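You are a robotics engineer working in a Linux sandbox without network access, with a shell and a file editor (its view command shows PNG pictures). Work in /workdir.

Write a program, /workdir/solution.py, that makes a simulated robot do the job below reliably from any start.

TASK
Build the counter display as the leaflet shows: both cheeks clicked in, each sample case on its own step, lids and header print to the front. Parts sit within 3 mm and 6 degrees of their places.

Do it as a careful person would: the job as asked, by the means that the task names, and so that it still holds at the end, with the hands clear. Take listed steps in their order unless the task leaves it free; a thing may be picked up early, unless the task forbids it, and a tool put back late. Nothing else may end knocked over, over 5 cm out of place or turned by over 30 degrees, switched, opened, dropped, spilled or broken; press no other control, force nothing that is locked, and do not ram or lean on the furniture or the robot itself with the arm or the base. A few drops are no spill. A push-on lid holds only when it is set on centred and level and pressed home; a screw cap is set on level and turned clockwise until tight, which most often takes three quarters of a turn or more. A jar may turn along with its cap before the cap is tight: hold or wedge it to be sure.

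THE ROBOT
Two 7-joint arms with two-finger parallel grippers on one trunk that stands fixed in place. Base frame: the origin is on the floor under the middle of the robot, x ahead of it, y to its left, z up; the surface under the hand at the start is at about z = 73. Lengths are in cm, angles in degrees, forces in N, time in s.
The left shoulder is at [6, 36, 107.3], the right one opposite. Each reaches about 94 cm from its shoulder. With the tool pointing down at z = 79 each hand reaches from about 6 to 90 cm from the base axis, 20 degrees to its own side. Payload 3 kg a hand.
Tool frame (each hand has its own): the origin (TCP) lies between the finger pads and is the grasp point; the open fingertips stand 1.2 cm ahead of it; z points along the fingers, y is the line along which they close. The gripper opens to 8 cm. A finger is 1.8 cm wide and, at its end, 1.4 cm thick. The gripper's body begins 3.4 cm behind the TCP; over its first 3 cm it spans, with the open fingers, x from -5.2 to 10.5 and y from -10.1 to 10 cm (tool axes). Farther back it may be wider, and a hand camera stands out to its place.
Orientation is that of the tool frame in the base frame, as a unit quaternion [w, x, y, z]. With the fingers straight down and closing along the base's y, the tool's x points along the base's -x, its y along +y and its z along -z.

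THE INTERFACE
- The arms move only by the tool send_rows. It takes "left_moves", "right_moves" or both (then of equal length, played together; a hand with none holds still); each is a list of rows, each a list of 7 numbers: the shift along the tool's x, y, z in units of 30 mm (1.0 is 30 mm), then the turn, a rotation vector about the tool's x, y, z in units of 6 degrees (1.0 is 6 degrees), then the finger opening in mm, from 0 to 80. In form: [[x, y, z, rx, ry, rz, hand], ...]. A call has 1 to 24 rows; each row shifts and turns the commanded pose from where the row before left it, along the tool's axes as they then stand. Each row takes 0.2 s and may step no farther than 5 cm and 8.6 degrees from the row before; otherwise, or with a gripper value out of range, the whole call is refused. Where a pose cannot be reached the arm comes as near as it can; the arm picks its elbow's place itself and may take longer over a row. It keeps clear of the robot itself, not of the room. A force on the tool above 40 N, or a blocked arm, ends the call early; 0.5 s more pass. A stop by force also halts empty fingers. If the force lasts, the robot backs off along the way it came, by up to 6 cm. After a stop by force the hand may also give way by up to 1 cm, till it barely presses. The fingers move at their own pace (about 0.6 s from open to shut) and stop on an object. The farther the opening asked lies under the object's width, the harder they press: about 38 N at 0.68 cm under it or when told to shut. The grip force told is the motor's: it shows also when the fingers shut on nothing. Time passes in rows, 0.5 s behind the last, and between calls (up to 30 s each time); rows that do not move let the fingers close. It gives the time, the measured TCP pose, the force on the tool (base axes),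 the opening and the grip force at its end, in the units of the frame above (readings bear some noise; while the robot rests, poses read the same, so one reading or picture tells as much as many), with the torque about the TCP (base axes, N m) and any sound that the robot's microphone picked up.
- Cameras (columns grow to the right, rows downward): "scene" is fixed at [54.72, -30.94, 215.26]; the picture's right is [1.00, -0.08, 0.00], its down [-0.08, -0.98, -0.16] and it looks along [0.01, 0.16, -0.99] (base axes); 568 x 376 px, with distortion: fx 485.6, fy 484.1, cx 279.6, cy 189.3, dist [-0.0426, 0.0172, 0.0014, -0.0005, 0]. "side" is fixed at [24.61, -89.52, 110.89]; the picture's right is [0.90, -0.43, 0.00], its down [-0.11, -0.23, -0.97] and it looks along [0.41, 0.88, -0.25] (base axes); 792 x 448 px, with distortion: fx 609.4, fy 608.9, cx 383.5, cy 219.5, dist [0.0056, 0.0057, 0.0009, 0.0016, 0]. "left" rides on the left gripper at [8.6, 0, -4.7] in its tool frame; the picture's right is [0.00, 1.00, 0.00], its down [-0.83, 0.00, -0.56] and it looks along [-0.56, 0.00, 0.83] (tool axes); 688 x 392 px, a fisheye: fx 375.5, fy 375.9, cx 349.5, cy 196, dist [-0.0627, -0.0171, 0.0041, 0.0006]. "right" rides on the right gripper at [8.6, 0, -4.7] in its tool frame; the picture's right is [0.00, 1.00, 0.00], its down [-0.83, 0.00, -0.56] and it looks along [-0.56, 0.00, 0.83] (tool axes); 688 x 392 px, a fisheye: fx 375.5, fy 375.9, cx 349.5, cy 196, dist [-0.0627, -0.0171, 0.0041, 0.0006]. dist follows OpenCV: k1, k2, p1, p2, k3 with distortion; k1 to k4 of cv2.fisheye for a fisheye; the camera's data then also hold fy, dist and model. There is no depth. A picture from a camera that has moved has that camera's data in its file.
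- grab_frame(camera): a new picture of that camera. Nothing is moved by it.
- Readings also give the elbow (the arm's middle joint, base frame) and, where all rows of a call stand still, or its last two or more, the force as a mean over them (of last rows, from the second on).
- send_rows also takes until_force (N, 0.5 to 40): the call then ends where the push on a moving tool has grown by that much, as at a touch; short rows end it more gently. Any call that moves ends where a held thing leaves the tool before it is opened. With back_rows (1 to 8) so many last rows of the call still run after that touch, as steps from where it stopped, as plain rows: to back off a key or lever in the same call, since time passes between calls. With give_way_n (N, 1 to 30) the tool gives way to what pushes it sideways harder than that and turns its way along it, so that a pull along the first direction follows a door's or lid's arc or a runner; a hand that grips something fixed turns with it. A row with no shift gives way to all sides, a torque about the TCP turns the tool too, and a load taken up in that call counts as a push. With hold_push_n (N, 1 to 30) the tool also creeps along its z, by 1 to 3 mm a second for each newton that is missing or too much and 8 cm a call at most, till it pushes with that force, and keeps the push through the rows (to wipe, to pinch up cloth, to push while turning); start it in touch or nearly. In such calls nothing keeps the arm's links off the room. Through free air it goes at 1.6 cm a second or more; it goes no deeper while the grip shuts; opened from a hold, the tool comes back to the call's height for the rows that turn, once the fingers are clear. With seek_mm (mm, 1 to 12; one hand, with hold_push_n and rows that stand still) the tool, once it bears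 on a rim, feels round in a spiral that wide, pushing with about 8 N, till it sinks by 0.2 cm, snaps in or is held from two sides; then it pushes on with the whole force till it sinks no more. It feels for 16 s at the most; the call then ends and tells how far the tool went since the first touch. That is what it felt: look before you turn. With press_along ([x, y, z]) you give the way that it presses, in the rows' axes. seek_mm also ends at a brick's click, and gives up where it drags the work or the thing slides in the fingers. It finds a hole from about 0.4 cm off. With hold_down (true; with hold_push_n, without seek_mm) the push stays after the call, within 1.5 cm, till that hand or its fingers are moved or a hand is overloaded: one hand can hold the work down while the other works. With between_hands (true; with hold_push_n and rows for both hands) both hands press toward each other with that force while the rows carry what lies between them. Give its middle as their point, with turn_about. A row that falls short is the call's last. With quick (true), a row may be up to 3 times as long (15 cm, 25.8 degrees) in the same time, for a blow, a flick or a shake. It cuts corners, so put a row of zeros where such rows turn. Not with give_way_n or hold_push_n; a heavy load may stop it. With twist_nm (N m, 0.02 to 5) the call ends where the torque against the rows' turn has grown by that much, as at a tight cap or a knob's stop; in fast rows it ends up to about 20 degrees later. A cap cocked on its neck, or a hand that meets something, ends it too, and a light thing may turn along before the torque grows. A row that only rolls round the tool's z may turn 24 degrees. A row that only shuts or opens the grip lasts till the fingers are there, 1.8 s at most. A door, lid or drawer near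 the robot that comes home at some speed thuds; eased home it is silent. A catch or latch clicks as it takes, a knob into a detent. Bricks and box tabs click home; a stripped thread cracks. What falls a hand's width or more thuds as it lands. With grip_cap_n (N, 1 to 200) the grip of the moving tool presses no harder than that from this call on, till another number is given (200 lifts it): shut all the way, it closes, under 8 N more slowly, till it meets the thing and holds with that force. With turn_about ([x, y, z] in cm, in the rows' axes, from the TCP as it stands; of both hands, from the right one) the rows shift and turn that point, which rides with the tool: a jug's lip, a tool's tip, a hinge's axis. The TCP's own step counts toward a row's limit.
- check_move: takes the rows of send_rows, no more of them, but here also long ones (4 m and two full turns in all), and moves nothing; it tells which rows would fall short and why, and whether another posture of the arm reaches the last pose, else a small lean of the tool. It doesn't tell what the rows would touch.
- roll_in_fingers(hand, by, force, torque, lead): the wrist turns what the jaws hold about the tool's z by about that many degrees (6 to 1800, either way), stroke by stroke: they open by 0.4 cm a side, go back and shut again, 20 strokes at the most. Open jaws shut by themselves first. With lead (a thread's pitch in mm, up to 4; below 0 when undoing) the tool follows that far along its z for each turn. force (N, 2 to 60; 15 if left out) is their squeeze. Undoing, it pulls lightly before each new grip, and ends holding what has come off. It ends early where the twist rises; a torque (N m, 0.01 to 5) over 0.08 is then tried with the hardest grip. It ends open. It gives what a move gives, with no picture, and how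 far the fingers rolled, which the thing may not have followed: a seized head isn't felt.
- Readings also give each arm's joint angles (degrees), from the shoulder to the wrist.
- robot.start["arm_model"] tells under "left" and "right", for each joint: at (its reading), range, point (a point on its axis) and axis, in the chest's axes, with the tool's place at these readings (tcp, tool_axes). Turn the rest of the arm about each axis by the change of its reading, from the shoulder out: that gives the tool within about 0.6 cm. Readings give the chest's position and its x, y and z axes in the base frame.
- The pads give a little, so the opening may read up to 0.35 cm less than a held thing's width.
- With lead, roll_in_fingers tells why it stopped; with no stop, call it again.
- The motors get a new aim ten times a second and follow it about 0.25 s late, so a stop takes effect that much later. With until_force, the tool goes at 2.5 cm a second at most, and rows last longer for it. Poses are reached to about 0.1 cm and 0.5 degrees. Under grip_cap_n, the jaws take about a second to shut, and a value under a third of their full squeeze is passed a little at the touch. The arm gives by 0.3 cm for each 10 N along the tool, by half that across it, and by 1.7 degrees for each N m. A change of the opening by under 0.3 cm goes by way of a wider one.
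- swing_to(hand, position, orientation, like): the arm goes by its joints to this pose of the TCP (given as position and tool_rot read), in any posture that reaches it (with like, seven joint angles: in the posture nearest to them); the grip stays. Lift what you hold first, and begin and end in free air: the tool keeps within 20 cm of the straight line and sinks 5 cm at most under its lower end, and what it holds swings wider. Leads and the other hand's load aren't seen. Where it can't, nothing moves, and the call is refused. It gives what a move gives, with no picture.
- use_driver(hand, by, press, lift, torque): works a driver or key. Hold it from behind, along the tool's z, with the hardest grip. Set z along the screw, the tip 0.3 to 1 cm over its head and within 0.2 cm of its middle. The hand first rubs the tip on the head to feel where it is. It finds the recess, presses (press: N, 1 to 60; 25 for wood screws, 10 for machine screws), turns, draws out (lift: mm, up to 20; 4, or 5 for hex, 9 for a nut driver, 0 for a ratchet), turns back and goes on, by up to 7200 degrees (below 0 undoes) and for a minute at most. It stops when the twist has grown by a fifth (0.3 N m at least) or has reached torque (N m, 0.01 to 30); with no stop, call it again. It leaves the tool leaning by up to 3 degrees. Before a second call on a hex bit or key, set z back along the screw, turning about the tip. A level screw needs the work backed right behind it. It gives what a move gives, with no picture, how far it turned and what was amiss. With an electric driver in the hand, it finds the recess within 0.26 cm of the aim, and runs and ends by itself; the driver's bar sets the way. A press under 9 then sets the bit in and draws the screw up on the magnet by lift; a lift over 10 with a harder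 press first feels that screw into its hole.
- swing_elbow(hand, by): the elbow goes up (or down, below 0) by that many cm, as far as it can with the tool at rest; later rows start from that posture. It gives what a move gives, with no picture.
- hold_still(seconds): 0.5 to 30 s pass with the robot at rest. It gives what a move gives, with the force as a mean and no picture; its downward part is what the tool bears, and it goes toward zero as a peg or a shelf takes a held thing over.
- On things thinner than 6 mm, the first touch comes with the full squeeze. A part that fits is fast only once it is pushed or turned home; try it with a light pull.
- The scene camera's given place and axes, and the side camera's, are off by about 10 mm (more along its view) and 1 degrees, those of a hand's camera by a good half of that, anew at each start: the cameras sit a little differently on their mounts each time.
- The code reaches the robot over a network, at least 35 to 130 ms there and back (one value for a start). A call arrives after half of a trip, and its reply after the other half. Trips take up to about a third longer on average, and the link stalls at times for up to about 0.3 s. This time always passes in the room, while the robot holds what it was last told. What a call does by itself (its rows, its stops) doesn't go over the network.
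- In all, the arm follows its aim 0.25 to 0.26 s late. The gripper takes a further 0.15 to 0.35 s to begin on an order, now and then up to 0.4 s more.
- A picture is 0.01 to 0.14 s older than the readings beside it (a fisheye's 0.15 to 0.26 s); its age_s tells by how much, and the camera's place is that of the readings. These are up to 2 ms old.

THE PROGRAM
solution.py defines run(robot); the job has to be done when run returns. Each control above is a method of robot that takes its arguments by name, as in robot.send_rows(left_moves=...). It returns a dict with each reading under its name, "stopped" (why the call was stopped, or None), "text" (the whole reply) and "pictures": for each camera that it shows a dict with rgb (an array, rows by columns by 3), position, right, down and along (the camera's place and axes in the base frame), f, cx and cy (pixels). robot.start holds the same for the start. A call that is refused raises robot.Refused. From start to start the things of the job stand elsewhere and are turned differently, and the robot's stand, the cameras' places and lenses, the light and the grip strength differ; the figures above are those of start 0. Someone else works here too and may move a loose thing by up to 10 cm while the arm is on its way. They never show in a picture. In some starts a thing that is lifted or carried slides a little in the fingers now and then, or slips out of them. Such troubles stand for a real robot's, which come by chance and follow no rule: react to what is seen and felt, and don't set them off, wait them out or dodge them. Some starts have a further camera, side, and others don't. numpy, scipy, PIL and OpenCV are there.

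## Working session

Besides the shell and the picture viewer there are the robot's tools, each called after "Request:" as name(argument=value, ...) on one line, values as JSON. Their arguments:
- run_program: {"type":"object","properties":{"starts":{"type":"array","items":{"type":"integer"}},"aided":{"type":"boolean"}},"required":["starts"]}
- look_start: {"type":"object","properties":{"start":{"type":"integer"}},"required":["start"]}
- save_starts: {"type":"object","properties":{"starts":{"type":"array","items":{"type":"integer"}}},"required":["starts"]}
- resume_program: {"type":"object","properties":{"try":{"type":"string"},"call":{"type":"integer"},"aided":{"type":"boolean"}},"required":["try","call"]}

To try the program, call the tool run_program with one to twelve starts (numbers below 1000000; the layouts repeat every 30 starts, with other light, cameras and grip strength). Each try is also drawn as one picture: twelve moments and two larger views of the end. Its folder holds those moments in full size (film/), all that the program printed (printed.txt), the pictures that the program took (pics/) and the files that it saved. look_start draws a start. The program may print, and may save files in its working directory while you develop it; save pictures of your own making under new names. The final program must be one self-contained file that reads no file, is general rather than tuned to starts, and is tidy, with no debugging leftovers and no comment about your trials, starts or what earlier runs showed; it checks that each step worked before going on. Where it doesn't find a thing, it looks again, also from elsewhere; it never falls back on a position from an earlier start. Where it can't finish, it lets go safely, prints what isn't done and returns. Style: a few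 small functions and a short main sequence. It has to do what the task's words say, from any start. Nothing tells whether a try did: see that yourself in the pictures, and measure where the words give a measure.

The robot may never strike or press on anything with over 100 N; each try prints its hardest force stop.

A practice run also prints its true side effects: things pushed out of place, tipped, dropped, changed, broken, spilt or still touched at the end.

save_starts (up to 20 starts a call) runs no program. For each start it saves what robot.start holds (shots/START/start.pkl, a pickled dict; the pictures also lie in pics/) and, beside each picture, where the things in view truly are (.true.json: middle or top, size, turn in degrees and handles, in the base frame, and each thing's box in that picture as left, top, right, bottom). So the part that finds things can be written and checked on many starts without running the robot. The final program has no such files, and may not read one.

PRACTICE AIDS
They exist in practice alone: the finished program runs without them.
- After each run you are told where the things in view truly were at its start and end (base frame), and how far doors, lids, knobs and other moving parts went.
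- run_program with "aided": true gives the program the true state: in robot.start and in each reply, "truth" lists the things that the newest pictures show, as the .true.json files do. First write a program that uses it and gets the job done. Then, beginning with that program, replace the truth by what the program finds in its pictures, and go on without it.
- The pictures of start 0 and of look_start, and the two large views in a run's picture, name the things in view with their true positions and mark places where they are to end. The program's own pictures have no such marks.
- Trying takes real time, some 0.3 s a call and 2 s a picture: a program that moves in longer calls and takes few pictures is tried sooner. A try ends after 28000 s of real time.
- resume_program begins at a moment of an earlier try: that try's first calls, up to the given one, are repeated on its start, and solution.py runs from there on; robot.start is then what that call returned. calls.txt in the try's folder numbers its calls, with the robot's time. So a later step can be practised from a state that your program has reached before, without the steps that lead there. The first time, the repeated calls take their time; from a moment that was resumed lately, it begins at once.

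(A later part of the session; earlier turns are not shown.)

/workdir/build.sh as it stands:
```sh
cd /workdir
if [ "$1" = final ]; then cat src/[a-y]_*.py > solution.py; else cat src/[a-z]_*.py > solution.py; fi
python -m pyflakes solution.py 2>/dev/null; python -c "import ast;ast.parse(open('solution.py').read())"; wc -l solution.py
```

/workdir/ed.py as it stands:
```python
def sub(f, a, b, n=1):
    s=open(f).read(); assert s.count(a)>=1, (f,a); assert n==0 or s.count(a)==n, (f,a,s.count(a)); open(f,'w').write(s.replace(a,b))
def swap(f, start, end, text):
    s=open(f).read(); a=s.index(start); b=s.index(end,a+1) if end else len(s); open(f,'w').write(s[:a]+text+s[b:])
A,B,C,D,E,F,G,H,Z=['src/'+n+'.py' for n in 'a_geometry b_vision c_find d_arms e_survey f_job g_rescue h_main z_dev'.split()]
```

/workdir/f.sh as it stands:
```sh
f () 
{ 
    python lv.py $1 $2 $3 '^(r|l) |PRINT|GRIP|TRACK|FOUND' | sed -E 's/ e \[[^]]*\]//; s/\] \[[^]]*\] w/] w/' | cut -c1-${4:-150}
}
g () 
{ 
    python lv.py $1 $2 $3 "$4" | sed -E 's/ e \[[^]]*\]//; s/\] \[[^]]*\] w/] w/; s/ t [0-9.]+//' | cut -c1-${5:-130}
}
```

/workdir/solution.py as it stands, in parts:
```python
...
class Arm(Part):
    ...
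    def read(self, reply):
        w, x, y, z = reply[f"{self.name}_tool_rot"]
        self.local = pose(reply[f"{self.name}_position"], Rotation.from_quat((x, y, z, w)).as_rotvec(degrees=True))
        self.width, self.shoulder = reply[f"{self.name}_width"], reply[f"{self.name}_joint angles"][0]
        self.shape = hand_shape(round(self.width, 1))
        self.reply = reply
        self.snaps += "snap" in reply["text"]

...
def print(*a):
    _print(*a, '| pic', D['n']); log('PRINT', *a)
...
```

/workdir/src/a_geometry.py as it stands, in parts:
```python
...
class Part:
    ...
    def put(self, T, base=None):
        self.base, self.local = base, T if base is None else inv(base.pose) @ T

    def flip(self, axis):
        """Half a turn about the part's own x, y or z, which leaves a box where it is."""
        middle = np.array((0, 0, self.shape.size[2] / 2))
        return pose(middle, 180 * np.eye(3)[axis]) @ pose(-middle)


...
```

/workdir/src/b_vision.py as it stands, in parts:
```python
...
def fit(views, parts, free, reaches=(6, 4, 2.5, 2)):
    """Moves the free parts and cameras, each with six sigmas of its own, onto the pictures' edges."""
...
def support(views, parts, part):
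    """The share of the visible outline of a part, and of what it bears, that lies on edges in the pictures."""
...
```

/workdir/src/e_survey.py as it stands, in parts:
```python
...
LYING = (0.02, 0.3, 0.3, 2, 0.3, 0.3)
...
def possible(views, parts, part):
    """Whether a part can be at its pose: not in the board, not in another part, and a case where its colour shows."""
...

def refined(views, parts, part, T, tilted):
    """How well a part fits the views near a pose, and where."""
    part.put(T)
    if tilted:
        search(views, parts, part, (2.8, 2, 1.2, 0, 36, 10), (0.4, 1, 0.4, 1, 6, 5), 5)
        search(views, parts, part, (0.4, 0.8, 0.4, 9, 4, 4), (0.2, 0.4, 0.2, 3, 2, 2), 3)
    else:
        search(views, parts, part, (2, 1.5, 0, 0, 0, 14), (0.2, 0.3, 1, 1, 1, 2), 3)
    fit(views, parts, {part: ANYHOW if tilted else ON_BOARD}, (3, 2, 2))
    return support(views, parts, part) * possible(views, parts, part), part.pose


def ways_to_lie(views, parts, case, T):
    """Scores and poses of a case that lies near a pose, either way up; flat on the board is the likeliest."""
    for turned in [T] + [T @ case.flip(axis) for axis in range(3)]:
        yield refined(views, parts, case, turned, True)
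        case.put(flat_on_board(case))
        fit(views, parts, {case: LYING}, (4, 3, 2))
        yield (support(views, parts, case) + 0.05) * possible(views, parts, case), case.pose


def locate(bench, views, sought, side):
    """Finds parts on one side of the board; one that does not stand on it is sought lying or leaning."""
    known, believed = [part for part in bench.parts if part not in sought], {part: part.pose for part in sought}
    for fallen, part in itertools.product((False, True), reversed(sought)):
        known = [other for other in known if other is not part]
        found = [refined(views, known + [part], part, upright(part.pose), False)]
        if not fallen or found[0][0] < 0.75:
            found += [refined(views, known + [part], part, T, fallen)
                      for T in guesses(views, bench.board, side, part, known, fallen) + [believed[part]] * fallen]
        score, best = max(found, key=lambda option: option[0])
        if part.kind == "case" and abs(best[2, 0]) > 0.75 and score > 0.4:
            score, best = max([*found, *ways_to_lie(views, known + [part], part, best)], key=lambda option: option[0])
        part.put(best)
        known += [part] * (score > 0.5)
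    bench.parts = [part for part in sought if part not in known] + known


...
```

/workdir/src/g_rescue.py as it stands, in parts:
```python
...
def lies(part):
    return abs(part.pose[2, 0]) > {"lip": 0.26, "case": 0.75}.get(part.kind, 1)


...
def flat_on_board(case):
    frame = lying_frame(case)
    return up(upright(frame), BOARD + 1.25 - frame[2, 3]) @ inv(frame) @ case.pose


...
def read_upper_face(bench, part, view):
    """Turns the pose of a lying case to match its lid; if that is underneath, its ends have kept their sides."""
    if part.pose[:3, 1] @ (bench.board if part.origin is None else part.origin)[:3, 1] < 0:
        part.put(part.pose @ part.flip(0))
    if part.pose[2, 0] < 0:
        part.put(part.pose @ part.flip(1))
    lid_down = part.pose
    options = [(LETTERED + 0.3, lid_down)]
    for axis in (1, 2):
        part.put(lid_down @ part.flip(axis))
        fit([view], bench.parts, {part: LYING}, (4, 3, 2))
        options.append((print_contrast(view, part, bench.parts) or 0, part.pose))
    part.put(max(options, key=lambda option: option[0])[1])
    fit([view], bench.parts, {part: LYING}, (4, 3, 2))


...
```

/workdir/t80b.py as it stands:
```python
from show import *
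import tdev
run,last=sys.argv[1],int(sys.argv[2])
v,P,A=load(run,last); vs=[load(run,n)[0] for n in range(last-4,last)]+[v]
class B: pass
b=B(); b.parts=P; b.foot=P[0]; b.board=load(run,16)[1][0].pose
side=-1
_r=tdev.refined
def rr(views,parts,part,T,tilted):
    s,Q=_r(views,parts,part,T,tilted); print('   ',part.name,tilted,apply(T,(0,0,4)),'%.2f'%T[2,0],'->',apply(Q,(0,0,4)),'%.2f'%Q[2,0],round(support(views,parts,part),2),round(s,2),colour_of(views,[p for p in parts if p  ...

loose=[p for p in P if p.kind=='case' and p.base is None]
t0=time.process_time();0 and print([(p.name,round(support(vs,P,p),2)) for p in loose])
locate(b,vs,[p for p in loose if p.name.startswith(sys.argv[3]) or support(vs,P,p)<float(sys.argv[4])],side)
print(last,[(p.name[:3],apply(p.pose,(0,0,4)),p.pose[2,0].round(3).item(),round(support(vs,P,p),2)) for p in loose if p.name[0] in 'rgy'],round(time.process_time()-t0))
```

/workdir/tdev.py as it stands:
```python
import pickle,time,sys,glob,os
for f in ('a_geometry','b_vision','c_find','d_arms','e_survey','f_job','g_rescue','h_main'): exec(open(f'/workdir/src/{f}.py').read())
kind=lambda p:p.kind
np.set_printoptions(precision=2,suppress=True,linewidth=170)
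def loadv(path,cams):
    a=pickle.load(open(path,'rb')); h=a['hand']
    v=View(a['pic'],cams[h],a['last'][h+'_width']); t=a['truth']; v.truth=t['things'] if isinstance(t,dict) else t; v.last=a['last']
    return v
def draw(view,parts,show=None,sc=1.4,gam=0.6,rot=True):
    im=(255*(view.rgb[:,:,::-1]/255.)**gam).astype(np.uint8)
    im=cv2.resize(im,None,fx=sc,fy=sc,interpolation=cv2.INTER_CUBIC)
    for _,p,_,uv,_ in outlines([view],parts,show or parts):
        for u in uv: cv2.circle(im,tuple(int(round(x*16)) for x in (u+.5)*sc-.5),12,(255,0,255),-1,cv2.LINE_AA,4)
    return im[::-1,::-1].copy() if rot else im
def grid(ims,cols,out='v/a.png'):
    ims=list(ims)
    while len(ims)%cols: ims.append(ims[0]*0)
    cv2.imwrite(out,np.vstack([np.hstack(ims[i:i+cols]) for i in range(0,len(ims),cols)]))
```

View /workdir/v/a.png

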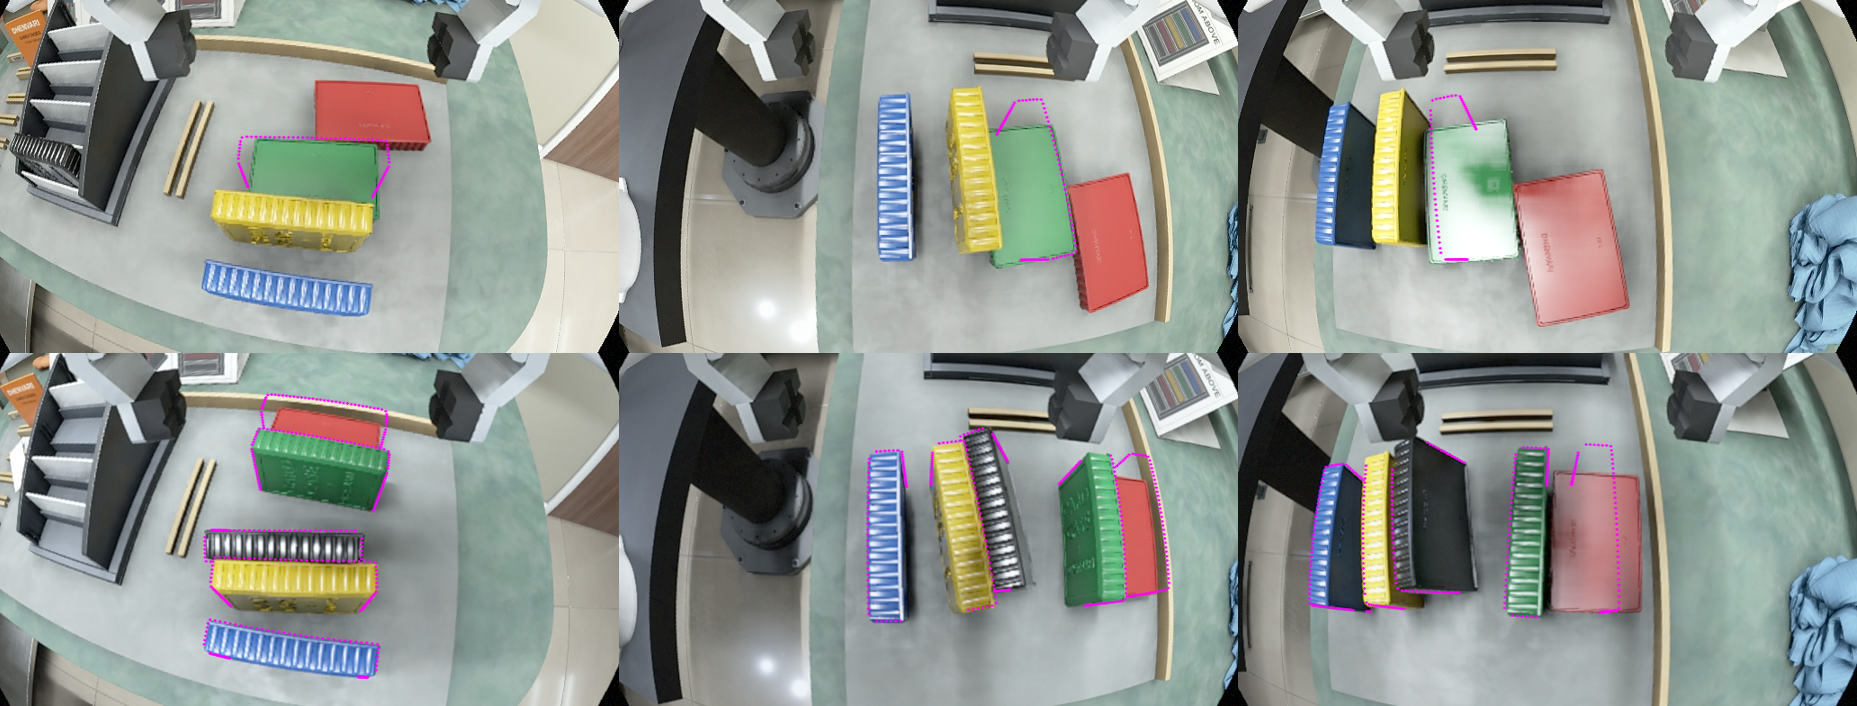

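```bash
cd /workdir && export OMP_NUM_THREADS=1; python - <<'E'
from ed import *
swap(E,"def ways_to_lie(","def locate(","")
sub(E,'''    return support(views, parts, part) * possible(views, parts, part), part.pose
''','''    found = [(support(views, parts, part) * possible(views, parts, part), part.pose)]
    if part.kind == "case" and lies(part):                 # flat on the board, either way up, is likelier than tilted
        for flat in (flat_on_board(part), flat_on_board(part) @ part.flip(1)):
            part.put(flat)
            fit(views, parts, {part: LYING}, (4, 3, 2))
            found.append(((support(views, parts, part) + 0.05) * possible(views, parts, part), part.pose))
    return best_of(found)
''')
sub(E,'''        score, best = max(found, key=lambda option: option[0])
        if part.kind == "case" and abs(best[2, 0]) > 0.75 and score > 0.4:
            score, best = max([*found, *ways_to_lie(views, known + [part], part, best)], key=lambda option: option[0])
''','''        score, best = best_of(found)
        if part.kind == "case" and abs(best[2, 0]) > 0.75 and 0.4 < score < 0.85:
            found += [refined(views, known + [part], part, best @ part.flip(axis), True) for axis in range(3)]
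            score, best = best_of(found)
''')
sub(E,"def refined(",'''def best_of(scored):
    return max(scored, key=lambda option: option[0])


def refined(''')
sub(G,"max(options, key=lambda option: option[0])[1]","best_of(options)[1]")
E
(python t62.py 5 6 7 15 18 > /tmp/g.txt 2>&1) & for n in 73 87 100 120 157; do python t80b.py 031_start1075 $n red 0.7 | sed 's/array//g'; done; wait; cat /tmp/g.txt; . ./f.sh; g 031_start1072 54 100 'PRINT|GRIP|FOUND|TRACK (fetch|hand_over|insert/gauge|inspect) white|drag .*\{' 130 | head -30
```

```text
73 [('gre', ([ 60.56, -28.03,  75.46]), -1.0, 0.9), ('yel', ([ 54.23, -27.26,  78.18]), 0.0, 0.95), ('red', ([ 68.68, -18.4 ,  76.1 ]), 0.992, 0.9)] 46
87 [('gre', ([ 59.97, -27.88,  78.19]), -0.0, 0.8), ('yel', ([ 54.12, -27.29,  78.18]), 0.0, 0.95), ('red', ([ 68.88, -33.49,  75.44]), -1.0, 0.94)] 23
100 [('yel', ([ 54.12, -27.27,  78.18]), 0.0, 0.95), ('red', ([ 68.77, -33.23,  75.46]), 1.0, 0.94), ('gre', ([ 59.84, -28.47,  75.45]), -1.0, 0.92)] 39
120 [('gre', ([ 59.3 , -28.17,  78.2 ]), -0.0, 0.8), ('red', ([ 68.71, -37.23,  75.45]), 1.0, 0.95), ('yel', ([ 54.12, -27.28,  78.18]), 0.0, 0.76)] 17
157 [('gre', ([ 59.38, -28.67,  75.44]), -1.0, 0.94), ('red', ([ 67.4 , -40.36,  75.46]), -1.0, 0.96), ('yel', ([ 54.06, -27.33,  78.17]), 0.0, 0.95)] 25
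5 021_start25 green case sup 0.94 err 0.04 tilt 0/0; yellow case sup 0.83 err 0.14 tilt 0/0; red case sup 0.94 err 0.12 tilt 0/0; *black case sup 0.75 err 0.08 tilt 24/24 cpu 26
6 021_start25 *green case sup 0.94 err 0.14 tilt 0/0; red case sup 0.89 err 0.16 tilt 90/90 cpu 20
7 021_start25 *green case sup 0.96 err 0.09 tilt 90/90; black case sup 0.90 err 0.05 tilt 69/69; blue case sup 0.37 err 85.66 tilt 0/90 BAD; yellow case sup 0.96 err 0.08 tilt 90/90 cpu 71
15 023_start74 *blue case sup 0.23 err 83.22 tilt 0/90 BAD; yellow case sup 0.80 err 0.17 tilt 90/90 cpu 27
18 025_start100 blue case sup 0.31 err 81.46 tilt 0/90 BAD; *yellow case sup 0.87 err 0.24 tilt 90/90 cpu 35
54 GRIP white lip left [0 0 2.8] tips 1.60 lean 0 cpu .0
55 PRINT the white lip slipped out of the left hand
62 FOUND [('white lip' .97)]
63 TRACK fetch white lip moved [0 -.03 .05 .01 -.03 -.01] err None sup .86
63 l fetch/drag 10 {3} [45.47 33.31 76.57] F [-.2 .0 .0] w 4.01 ['touch']
63 l fetch/drag 7 {'hold_push_n': 6} [47.11 33.26 75.7] F [-9.0 3.7 5.2] w 3.97
68 FOUND [('white lip' .95)]
69 TRACK fetch white lip moved [0 -.07 .03 .07 -.02 -.02] err None sup .89
69 PRINT the fingers find no room at the white lip
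76 FOUND [('white lip' .95)]
77 TRACK fetch white lip moved [0 -.05 .04 .03 -.03 -.02] err None sup .87
77 l fetch/drag 10 {3} [46.11 31.26 75.73] F [-.4 .0 -.1] w 4.01 ['touch']
77 l fetch/drag 18 {'hold_push_n': 6} [47.68 25.36 75.74] F [-10.2 -.7 7.5] w 4.01
82 FOUND [('white lip' .94)]
83 TRACK fetch white lip moved [0 -.05 0 .01 -.02 -.01] err None sup .83
83 GRIP white lip right [0 0 2.94] tips 1.60 lean 10 cpu .0
85 TRACK hand_over white lip moved [-.34 .25 .29 .3 -7.23 -7.78] err None sup .67
85 GRIP white lip right [0 0 2.87] tips 1.60 lean 5 cpu .0
86 TRACK hand_over white lip moved [-.4 -.19 -.32 -.05 7.18 .22] err None sup .82
86 GRIP white lip right [0 0 2.94] tips 1.60 lean 10 cpu .0
91 GRIP black case left [0 5.4 5.7] tips 4.50 lean 0 cpu .9
95 GRIP black case right [0 0 7.55] tips 6.35 lean 0 cpu .3
98 GRIP red case right [0 0 5.7] tips 4.50 lean 0 cpu .1
```

```bash
cd /workdir && sh build.sh final; awk 'length>128' solution.py; grep -nE "DEV|pickle|open\(|truth|start [0-9]|run [0-9]" solution.py; python - <<'E'
import ast,collections,re
s=open('solution.py').read(); t=ast.parse(s)
names=[n.name for n in ast.walk(t) if isinstance(n,(ast.FunctionDef,ast.ClassDef))]+[x.id for n in t.body if isinstance(n,ast.Assign) for x in n.targets]
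print([n for n in names if len(re.findall(r'\b'+n+r'\b',s))<2])
import importlib.util
sp=importlib.util.spec_from_file_location('s','solution.py'); m=importlib.util.module_from_spec(sp); sp.loader.exec_module(m)
import builtins,dis,types
def g(c):
    for i in dis.get_instructions(c):
        if i.opname=='LOAD_GLOBAL' and not hasattr(m,i.argval) and not hasattr(builtins,i.argval): print('undefined',i.argval,c.co_name)
    for k in c.co_consts:
        if isinstance(k,types.CodeType): g(k)
g(compile(s,'s','exec'))
E
mkdir -p old/src032 && cp src/* old/src032/; free -m | head -2
```

```text
1622 solution.py
['run']
               total        used        free      shared  buff/cache   available
Mem:            3984         362        3363          13         504        3621
```

Request:
run_program(starts=[1088,1090,1094,1097,1100,1103,1108,1111,1116,1119])

```text
start 1088: the program ran to its end; ended at 816 s after 555 calls; force stops 0; side effects: none; picture: runs/032_start1088/film.png
truly, at the start (base frame, cm): display lip middle [48.3, 18.0, 76.1], turned -90.0 degrees; display lip middle [52.9, 18.0, 76.1], turned -90.0 degrees; display lip middle [57.5, 18.0, 76.1], turned -90.0 degrees; display lip middle [62.1, 18.0, 76.1], turned -90.0 degrees; display lip middle [66.7, 18.0, 76.1], turned -90.0 degrees; black sample case middle [60.5, -37.5, 78.2], turned -88.0 degrees; red sample case middle [72.7, -37.8, 78.2], turned -92.0 degrees; yellow sample case middle [54.4, -37.2, 78.2], turned -88.0 degrees; green sample case middle [66.6, -37.4, 78.2], turned -92.0 degrees; blue sample case middle [48.3, -37.9, 78.2], turned -88.0 degrees; header card middle [72.1, 18.0, 81.8], turned -90.0 degrees; left cheek middle [61.8, 4.8, 82.0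], turned -90.0 degrees; right cheek middle [61.8, -23.8, 82.0], turned -90.0 degrees; stepped display foot middle [62.8, -9.5, 79.1], turned -90.0 degrees; display kit board middle [60.8, -9.5, 74.8], turned -90.0 degrees
truly, at the end (base frame, cm): display lip middle [68.5, -9.3, 85.9], turned -90.0 degrees; display lip middle [64.5, -9.3, 83.9], turned -89.0 degrees; display lip middle [60.5, -9.3, 81.9], turned -90.0 degrees; display lip middle [56.5, -9.4, 79.9], turned -90.0 degrees; display lip middle [52.5, -9.4, 77.9], turned -90.0 degrees; black sample case middle [54.6, -9.6, 80.0], turned -90.0 degrees; red sample case middle [58.6, -9.3, 82.0], turned -90.0 degrees; yellow sample case middle [62.7, -9.5, 84.0], turned -90.0 degrees; green sample case middle [66.5, -9.4, 86.0], turned -89.0 degrees; blue sample case middle [70.6, -9.4, 88.0], turned -89.0 degrees; header card middle [72.5, -9.4, 91.6], turned -90.0 degrees; left cheek middle [62.5, -2.6, 82.6], turned -90.0 degrees; right cheek middle [62.6, -16.2, 82.6], turned -90.0 degrees; reject base with a missing corner middle [32.0, 61.0, 86.1], turned 98.0 degrees

start 1090: the program ran to its end; ended at 718 s after 523 calls; force stops 0; side effects: none; picture: runs/032_start1090/film.png
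truly, at the start (base frame, cm): display lip middle [48.3, 23.0, 76.1], turned -90.0 degrees; display lip middle [52.9, 23.0, 76.1], turned -90.0 degrees; display lip middle [57.5, 23.0, 76.1], turned -90.0 degrees; display lip middle [62.1, 23.0, 76.1], turned -90.0 degrees; display lip middle [66.7, 23.0, 76.1], turned -90.0 degrees; black sample case middle [60.5, -32.5, 78.2], turned -88.0 degrees; red sample case middle [72.7, -32.8, 78.2], turned -92.0 degrees; yellow sample case middle [54.4, -32.2, 78.2], turned -88.0 degrees; green sample case middle [66.6, -32.4, 78.2], turned -92.0 degrees; blue sample case middle [48.3, -32.9, 78.2], turned -88.0 degrees; header card middle [72.1, 23.0, 81.8], turned -90.0 degrees; left cheek middle [61.8, 9.8, 82.0], turned -90.0 degrees; right cheek middle [61.8, -18.8, 82.0], turned -90.0 degrees; stepped display foot middle [62.8, -4.5, 79.1], turned -90.0 degrees; display kit board middle [60.8, -4.5, 74.8], turned -90.0 degrees
truly, at the end (base frame, cm): display lip middle [68.6, -4.5, 85.9], turned -90.0 degrees; display lip middle [64.7, -4.4, 83.9], turned -90.0 degrees; display lip middle [60.6, -4.5, 81.9], turned -90.0 degrees; display lip middle [56.7, -4.5, 79.9], turned -90.0 degrees; display lip middle [52.7, -4.4, 77.9], turned -90.0 degrees; black sample case middle [54.8, -4.7, 80.0], turned -91.0 degrees; red sample case middle [58.7, -4.4, 82.0], turned -91.0 degrees; yellow sample case middle [62.7, -4.6, 84.0], turned -90.0 degrees; green sample case middle [66.6, -4.5, 86.0], turned -89.0 degrees; blue sample case middle [70.7, -4.4, 88.0], turned -89.0 degrees; header card middle [72.6, -4.4, 91.6], turned -90.0 degrees; left cheek middle [62.7, 2.3, 82.6], turned -90.0 degrees; right cheek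 middle [62.7, -11.3, 82.6], turned -90.0 degrees

start 1094: the program ran to its end; ended at 746 s after 542 calls; force stops 0; side effects: none; picture: runs/032_start1094/film.png
truly, at the start (base frame, cm): display lip middle [38.3, 18.0, 76.1], turned -90.0 degrees; display lip middle [42.9, 18.0, 76.1], turned -90.0 degrees; display lip middle [47.5, 18.0, 76.1], turned -90.0 degrees; display lip middle [52.1, 18.0, 76.1], turned -90.0 degrees; display lip middle [56.7, 18.0, 76.1], turned -90.0 degrees; black sample case middle [50.5, -37.5, 78.2], turned -88.0 degrees; red sample case middle [62.7, -37.8, 78.2], turned -92.0 degrees; yellow sample case middle [44.4, -37.2, 78.2], turned -88.0 degrees; green sample case middle [56.6, -37.4, 78.2], turned -92.0 degrees; blue sample case middle [38.3, -37.9, 78.2], turned -88.0 degrees; header card middle [62.1, 18.0, 81.8], turned -90.0 degrees; left cheek middle [51.8, 4.8, 82.0], turned -90.0 degrees; right cheek middle [51.8, -23.8, 82.0], turned -90.0 degrees; stepped display foot middle [52.8, -9.5, 79.1], turned -90.0 degrees; display kit board middle [50.8, -9.5, 74.8], turned -90.0 degrees
truly, at the end (base frame, cm): display lip middle [58.6, -9.5, 85.9], turned -90.0 degrees; display lip middle [54.6, -9.4, 83.9], turned -90.0 degrees; display lip middle [50.6, -9.5, 81.9], turned -90.0 degrees; display lip middle [46.6, -9.4, 79.9], turned -90.0 degrees; display lip middle [42.6, -9.5, 77.9], turned -90.0 degrees; black sample case middle [44.6, -9.5, 80.0], turned -89.0 degrees; red sample case middle [48.6, -9.5, 82.0], turned -89.0 degrees; yellow sample case middle [52.6, -9.5, 84.0], turned -89.0 degrees; green sample case middle [56.6, -9.4, 86.0], turned -90.0 degrees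; blue sample case middle [60.6, -9.4, 88.0], turned -89.0 degrees; header card middle [62.5, -9.3, 91.6], turned -90.0 degrees; left cheek middle [52.6, -2.6, 82.6], turned -90.0 degrees; right cheek middle [52.6, -16.2, 82.6], turned -90.0 degrees; reject base with a missing corner middle [22.0, 61.0, 86.1], turned 98.0 degrees; open cardboard box middle [53.2, 80.7, 93.0], turned 0.0 degrees

start 1097: the program ran to its end; ended at 747 s after 530 calls; force stops 0; side effects: none; picture: runs/032_start1097/film.png
truly, at the start (base frame, cm): display lip middle [48.3, 28.0, 76.1], turned -90.0 degrees; display lip middle [52.9, 28.0, 76.1], turned -90.0 degrees; display lip middle [57.5, 28.0, 76.1], turned -90.0 degrees; display lip middle [62.1, 28.0, 76.1], turned -90.0 degrees; display lip middle [66.7, 28.0, 76.1], turned -90.0 degrees; black sample case middle [60.5, -27.5, 78.2], turned -88.0 degrees; red sample case middle [72.7, -27.8, 78.2], turned -92.0 degrees; yellow sample case middle [55.4, -28.4, 78.2], turned 90.0 degrees; green sample case middle [66.6, -27.4, 78.2], turned -92.0 degrees; blue sample case middle [48.3, -27.9, 78.2], turned -88.0 degrees; header card middle [72.1, 28.0, 81.8], turned -90.0 degrees; left cheek middle [61.8, 14.8, 82.0], turned -90.0 degrees; right cheek middle [61.8, -13.8, 82.0], turned -90.0 degrees; stepped display foot middle [62.8, 0.5, 79.1], turned -90.0 degrees; display kit board middle [60.8, 0.5, 74.8], turned -90.0 degrees
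truly, at the end (base frame, cm): display lip middle [68.6, 0.8, 85.9], turned -90.0 degrees; display lip middle [64.7, 0.8, 83.9], turned -90.0 degrees; display lip middle [60.7, 0.8, 81.9], turned -90.0 degrees; display lip middle [56.7, 0.7, 79.9], turned -90.0 degrees; display lip middle [52.7, 0.8, 77.9], turned -90.0 degrees; black sample case middle [54.8, 0.7, 80.0], turned -90.0 degrees; red sample case middle [58.8, 0.8, 82.0], turned -90.0 degrees; yellow sample case middle [62.8, 0.8, 84.0], turned -90.0 degrees; green sample case middle [66.8, 0.9, 86.0], turned -90.0 degrees; blue sample case middle [70.7, 0.7, 88.0], turned -90.0 degrees; header card middle [72.6, 0.8, 91.6], turned -90.0 degrees; left cheek middle [62.7, 7.6, 82.6], turned -90.0 degrees; right cheek middle [62.7, -6.0, 82.6], turned -90.0 degrees; reject base with a missing corner middle [32.0, 71.0, 86.1], turned 98.0 degrees

start 1100: the program ran to its end; ended at 768 s after 529 calls; force stops 0; side effects: none; picture: runs/032_start1100/film.png
truly, at the start (base frame, cm): display lip middle [58.3, 18.0, 76.1], turned -90.0 degrees; display lip middle [62.9, 18.0, 76.1], turned -90.0 degrees; display lip middle [67.5, 18.0, 76.1], turned -90.0 degrees; display lip middle [72.1, 18.0, 76.1], turned -90.0 degrees; display lip middle [76.7, 18.0, 76.1], turned -90.0 degrees; black sample case middle [70.5, -37.5, 78.2], turned -88.0 degrees; red sample case middle [82.7, -37.8, 78.2], turned -92.0 degrees; yellow sample case middle [64.4, -37.2, 78.2], turned -88.0 degrees; green sample case middle [76.6, -37.4, 78.2], turned -92.0 degrees; blue sample case middle [58.3, -37.9, 78.2], turned -88.0 degrees; header card middle [82.1, 18.0, 81.8], turned -90.0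 degrees; left cheek middle [71.8, 4.8, 82.0], turned -90.0 degrees; right cheek middle [71.8, -23.8, 82.0], turned -90.0 degrees
truly, at the end (base frame, cm): display lip middle [78.6, -9.5, 85.9], turned -90.0 degrees; display lip middle [74.6, -9.5, 83.9], turned -90.0 degrees; display lip middle [70.6, -9.4, 81.9], turned -90.0 degrees; display lip middle [66.6, -9.4, 79.9], turned -90.0 degrees; display lip middle [62.6, -9.4, 77.9], turned -90.0 degrees; black sample case middle [64.7, -9.4, 80.0], turned -90.0 degrees; red sample case middle [68.8, -9.4, 82.0], turned -90.0 degrees; yellow sample case middle [72.8, -9.4, 84.0], turned -90.0 degrees; green sample case middle [76.6, -9.4, 86.0], turned -89.0 degrees; blue sample case middle [80.7, -9.4, 88.0], turned -90.0 degrees; header card middle [82.7, -9.4, 91.6], turned -90.0 degrees; left cheek middle [72.7, -2.6, 82.6], turned -90.0 degrees; right cheek middle [72.7, -16.2, 82.6], turned -90.0 degrees; reject base with a missing corner middle [42.0, 61.0, 86.1], turned 98.0 degrees; ribbed case lid middle [27.0, 64.0, 86.4], turned -7.0 degrees; card case middle [27.0, 64.0, 86.1], turned -7.0 degrees

start 1103: the program ran to its end; ended at 822 s after 551 calls; force stops 0; side effects: none; picture: runs/032_start1103/film.png
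truly, at the start (base frame, cm): display lip middle [58.3, 18.0, 76.1], turned -90.0 degrees; display lip middle [62.9, 18.0, 76.1], turned -90.0 degrees; display lip middle [67.5, 18.0, 76.1], turned -90.0 degrees; display lip middle [72.1, 18.0, 76.1], turned -90.0 degrees; display lip middle [76.7, 18.0, 76.1], turned -90.0 degrees; black sample case middle [70.2, -35.8, 78.2], turned 86.0 degrees; red sample case middle [82.7, -37.8, 78.2], turned -92.0 degrees; yellow sample case middle [63.8, -35.4, 78.2], turned 87.0 degrees; green sample case middle [76.6, -37.4, 78.2], turned -92.0 degrees; blue sample case middle [58.3, -37.9, 78.2], turned -88.0 degrees; header card middle [82.1, 18.0, 81.8], turned -90.0 degrees; left cheek middle [71.8, 4.8, 82.0], turned -90.0 degrees; right cheek middle [71.8, -23.8, 82.0], turned -90.0 degrees; stepped display foot middle [72.8, -9.5, 79.1], turned -90.0 degrees; display kit board middle [70.8, -9.5, 74.8], turned -90.0 degrees
truly, at the end (base frame, cm): display lip middle [78.5, -9.5, 85.9], turned -90.0 degrees; display lip middle [74.5, -9.4, 83.9], turned -90.0 degrees; display lip middle [70.6, -9.3, 81.9], turned -90.0 degrees; display lip middle [66.5, -9.3, 79.9], turned -90.0 degrees; display lip middle [62.5, -9.2, 77.9], turned -90.0 degrees; black sample case middle [64.6, -9.5, 80.0], turned -91.0 degrees; red sample case middle [68.6, -9.5, 82.0], turned -90.0 degrees; yellow sample case middle [72.6, -9.4, 84.0], turned -91.0 degrees; green sample case middle [76.6, -9.5, 86.0], turned -90.0 degrees; blue sample case middle [80.6, -9.5, 88.0], turned -90.0 degrees; header card middle [82.5, -9.4, 91.6], turned -90.0 degrees; left cheek middle [72.6, -2.6, 82.6], turned -91.0 degrees; right cheek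 middle [72.5, -16.2, 82.6], turned -90.0 degrees; reject base with a missing corner middle [42.0, 61.0, 86.1], turned 98.0 degrees; ribbed case lid middle [27.0, 64.0, 86.4], turned -7.0 degrees; card case middle [27.0, 64.0, 86.1], turned -7.0 degrees

start 1108: the program ran to its end; ended at 815 s after 553 calls; force stops 0; side effects: none; picture: runs/032_start1108/film.png
truly, at the start (base frame, cm): display lip middle [58.3, 33.0, 76.1], turned -90.0 degrees; display lip middle [62.9, 33.0, 76.1], turned -90.0 degrees; display lip middle [67.5, 33.0, 76.1], turned -90.0 degrees; display lip middle [72.1, 33.0, 76.1], turned -90.0 degrees; display lip middle [76.7, 33.0, 76.1], turned -90.0 degrees; black sample case middle [70.5, -22.5, 78.2], turned -88.0 degrees; red sample case middle [82.7, -22.9, 78.2], turned -92.0 degrees; yellow sample case middle [64.4, -22.2, 78.2], turned -88.0 degrees; green sample case middle [76.6, -22.4, 78.2], turned -92.0 degrees; blue sample case middle [58.3, -22.9, 78.2], turned -88.0 degrees; header card middle [82.1, 33.0, 81.8], turned -90.0 degrees; left cheek middle [71.8, 19.8, 82.0], turned -90.0 degrees; right cheek middle [71.8, -8.8, 82.0], turned -90.0 degrees; display kit board middle [70.8, 5.5, 74.8], turned -90.0 degrees; stepped display foot middle [72.8, 5.5, 79.1], turned -90.0 degrees
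truly, at the end (base frame, cm): display lip middle [78.6, 5.6, 85.9], turned -91.0 degrees; display lip middle [74.6, 5.7, 83.9], turned -91.0 degrees; display lip middle [70.6, 5.8, 81.9], turned -91.0 degrees; display lip middle [66.6, 5.9, 79.9], turned -90.0 degrees; display lip middle [62.6, 5.9, 77.9], turned -90.0 degrees; black sample case middle [64.7, 5.8, 80.0], turned -91.0 degrees; red sample case middle [68.7, 5.7, 82.0], turned -91.0 degrees; yellow sample case middle [72.7, 5.7, 84.0], turned -91.0 degrees; green sample case middle [76.7, 5.6, 86.0], turned -91.0 degrees; blue sample case middle [80.7, 5.7, 88.0], turned -89.0 degrees; header card middle [82.6, 5.6, 91.6], turned -91.0 degrees; left cheek middle [72.8, 12.5, 82.6], turned -91.0 degrees; right cheek middle [72.6, -1.1, 82.6], turned -91.0 degrees; reject base with a missing corner middle [42.0, 76.0, 86.1], turned 98.0 degrees

start 1111: the program ran to its end; ended at 713 s after 515 calls; force stops 0; side effects: none; picture: runs/032_start1111/film.png
truly, at the start (base frame, cm): display lip middle [48.3, 28.0, 76.1], turned -90.0 degrees; display lip middle [52.9, 28.0, 76.1], turned -90.0 degrees; display lip middle [57.5, 28.0, 76.1], turned -90.0 degrees; display lip middle [62.1, 28.0, 76.1], turned -90.0 degrees; display lip middle [66.7, 28.0, 76.1], turned -90.0 degrees; black sample case middle [60.5, -27.5, 78.2], turned -88.0 degrees; red sample case middle [72.7, -27.8, 78.2], turned -92.0 degrees; yellow sample case middle [54.4, -27.2, 78.2], turned -88.0 degrees; green sample case middle [66.6, -27.4, 78.2], turned -92.0 degrees; blue sample case middle [48.3, -27.9, 78.2], turned -88.0 degrees; header card middle [72.1, 28.0, 81.8], turned -90.0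 degrees; left cheek middle [61.8, 14.8, 82.0], turned -90.0 degrees; right cheek middle [61.8, -13.8, 82.0], turned -90.0 degrees; stepped display foot middle [62.8, 0.5, 79.1], turned -90.0 degrees; display kit board middle [60.8, 0.5, 74.8], turned -90.0 degrees
truly, at the end (base frame, cm): display lip middle [68.6, 0.7, 85.9], turned -90.0 degrees; display lip middle [64.6, 0.7, 83.9], turned -90.0 degrees; display lip middle [60.7, 0.7, 81.9], turned -90.0 degrees; display lip middle [56.7, 0.7, 79.9], turned -90.0 degrees; display lip middle [52.7, 0.6, 77.9], turned -90.0 degrees; black sample case middle [54.8, 0.4, 80.0], turned -89.0 degrees; red sample case middle [58.7, 0.5, 82.0], turned -89.0 degrees; yellow sample case middle [62.7, 0.5, 84.0], turned -89.0 degrees; green sample case middle [66.7, 0.7, 86.0], turned -90.0 degrees; blue sample case middle [70.6, 0.6, 88.0], turned -90.0 degrees; header card middle [72.7, 0.7, 91.6], turned -90.0 degrees; left cheek middle [62.7, 7.4, 82.6], turned -90.0 degrees; right cheek middle [62.7, -6.2, 82.6], turned -90.0 degrees; reject base with a missing corner middle [32.0, 71.0, 86.1], turned 98.0 degrees

start 1116: the program ran to its end; ended at 854 s after 575 calls; force stops 0; side effects: none; picture: runs/032_start1116/film.png
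truly, at the start (base frame, cm): display lip middle [58.3, 23.0, 76.1], turned -90.0 degrees; display lip middle [62.9, 23.0, 76.1], turned -90.0 degrees; display lip middle [67.5, 23.0, 76.1], turned -90.0 degrees; display lip middle [72.1, 23.0, 76.1], turned -90.0 degrees; display lip middle [76.7, 23.0, 76.1], turned -90.0 degrees; black sample case middle [70.5, -32.5, 78.2], turned -88.0 degrees; red sample case middle [82.7, -32.8, 78.2], turned -92.0 degrees; yellow sample case middle [64.4, -32.2, 78.2], turned -88.0 degrees; green sample case middle [76.6, -32.4, 78.2], turned -92.0 degrees; blue sample case middle [58.3, -32.9, 78.2], turned -88.0 degrees; header card middle [82.1, 23.0, 81.8], turned -90.0 degrees; left cheek middle [71.8, 9.8, 82.0], turned -90.0 degrees; right cheek middle [71.8, -18.8, 82.0], turned -90.0 degrees; display kit board middle [70.8, -4.5, 74.8], turned -90.0 degrees; stepped display foot middle [72.8, -4.5, 79.1], turned -90.0 degrees
truly, at the end (base frame, cm): display lip middle [78.5, -4.1, 85.9], turned -90.0 degrees; display lip middle [74.5, -4.0, 83.9], turned -90.0 degrees; display lip middle [70.5, -4.1, 81.9], turned -90.0 degrees; display lip middle [66.5, -3.9, 79.9], turned -90.0 degrees; display lip middle [62.5, -3.9, 77.9], turned -90.0 degrees; black sample case middle [64.6, -4.2, 80.0], turned -90.0 degrees; red sample case middle [68.6, -4.0, 82.0], turned -90.0 degrees; yellow sample case middle [72.5, -4.0, 84.0], turned -91.0 degrees; green sample case middle [76.5, -4.0, 86.0], turned -91.0 degrees; blue sample case middle [80.4, -4.0, 88.0], turned -90.0 degrees; header card middle [82.5, -4.1, 91.6], turned -90.0 degrees; left cheek middle [72.6, 2.8, 82.6], turned -90.0 degrees; right cheek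 middle [72.5, -10.8, 82.6], turned -90.0 degrees; reject base with a missing corner middle [42.0, 66.0, 86.1], turned 98.0 degrees; ribbed case lid middle [27.0, 69.0, 86.4], turned -7.0 degrees; card case middle [27.0, 69.0, 86.1], turned -7.0 degrees

start 1119: the program ran to its end; ended at 798 s after 563 calls; force stops 0; side effects: none; picture: runs/032_start1119/film.png
truly, at the start (base frame, cm): display lip middle [48.3, 28.0, 76.1], turned -90.0 degrees; display lip middle [52.9, 28.0, 76.1], turned -90.0 degrees; display lip middle [57.5, 28.0, 76.1], turned -90.0 degrees; display lip middle [62.1, 28.0, 76.1], turned -90.0 degrees; display lip middle [66.7, 28.0, 76.1], turned -90.0 degrees; black sample case middle [60.5, -27.5, 78.2], turned -88.0 degrees; red sample case middle [72.7, -27.8, 78.2], turned -92.0 degrees; yellow sample case middle [54.4, -27.2, 78.2], turned -88.0 degrees; green sample case middle [66.1, -26.0, 78.2], turned 81.0 degrees; blue sample case middle [48.3, -27.9, 78.2], turned -88.0 degrees; header card middle [72.1, 28.0, 81.8], turned -90.0 degrees; left cheek middle [61.8, 14.8, 82.0], turned -90.0 degrees; right cheek middle [61.8, -13.8, 82.0], turned -90.0 degrees; stepped display foot middle [62.8, 0.5, 79.1], turned -90.0 degrees; display kit board middle [60.8, 0.5, 74.8], turned -90.0 degrees
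truly, at the end (base frame, cm): display lip middle [68.5, 0.7, 85.9], turned -90.0 degrees; display lip middle [64.6, 0.6, 83.9], turned -90.0 degrees; display lip middle [60.6, 0.7, 81.9], turned -90.0 degrees; display lip middle [56.6, 0.7, 79.9], turned -90.0 degrees; display lip middle [52.6, 0.7, 77.9], turned -90.0 degrees; black sample case middle [54.7, 0.8, 80.0], turned -91.0 degrees; red sample case middle [58.6, 0.7, 82.0], turned -90.0 degrees; yellow sample case middle [62.7, 0.7, 84.0], turned -90.0 degrees; green sample case middle [66.6, 0.7, 86.0], turned -90.0 degrees; blue sample case middle [70.6, 0.8, 88.0], turned -91.0 degrees; header card middle [72.6, 0.7, 91.6], turned -90.0 degrees; left cheek middle [62.6, 7.5, 82.6], turned -90.0 degrees; right cheek middle [62.6, -6.1, 82.6], turned -90.0 degrees
```

```bash
cd /workdir; ls runs | tail -12; ls runs/032_start1090; cat runs/032_start1090/printed.txt | tail -40; wc solution.py
```

```text
031_start1083
031_start1085
032_start1088
032_start1090
032_start1094
032_start1097
032_start1100
032_start1103
032_start1108
032_start1111
032_start1116
032_start1119
calls.txt
film
film.png
pics
printed.txt
solution.py
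 1622 10580 78783 solution.py
```

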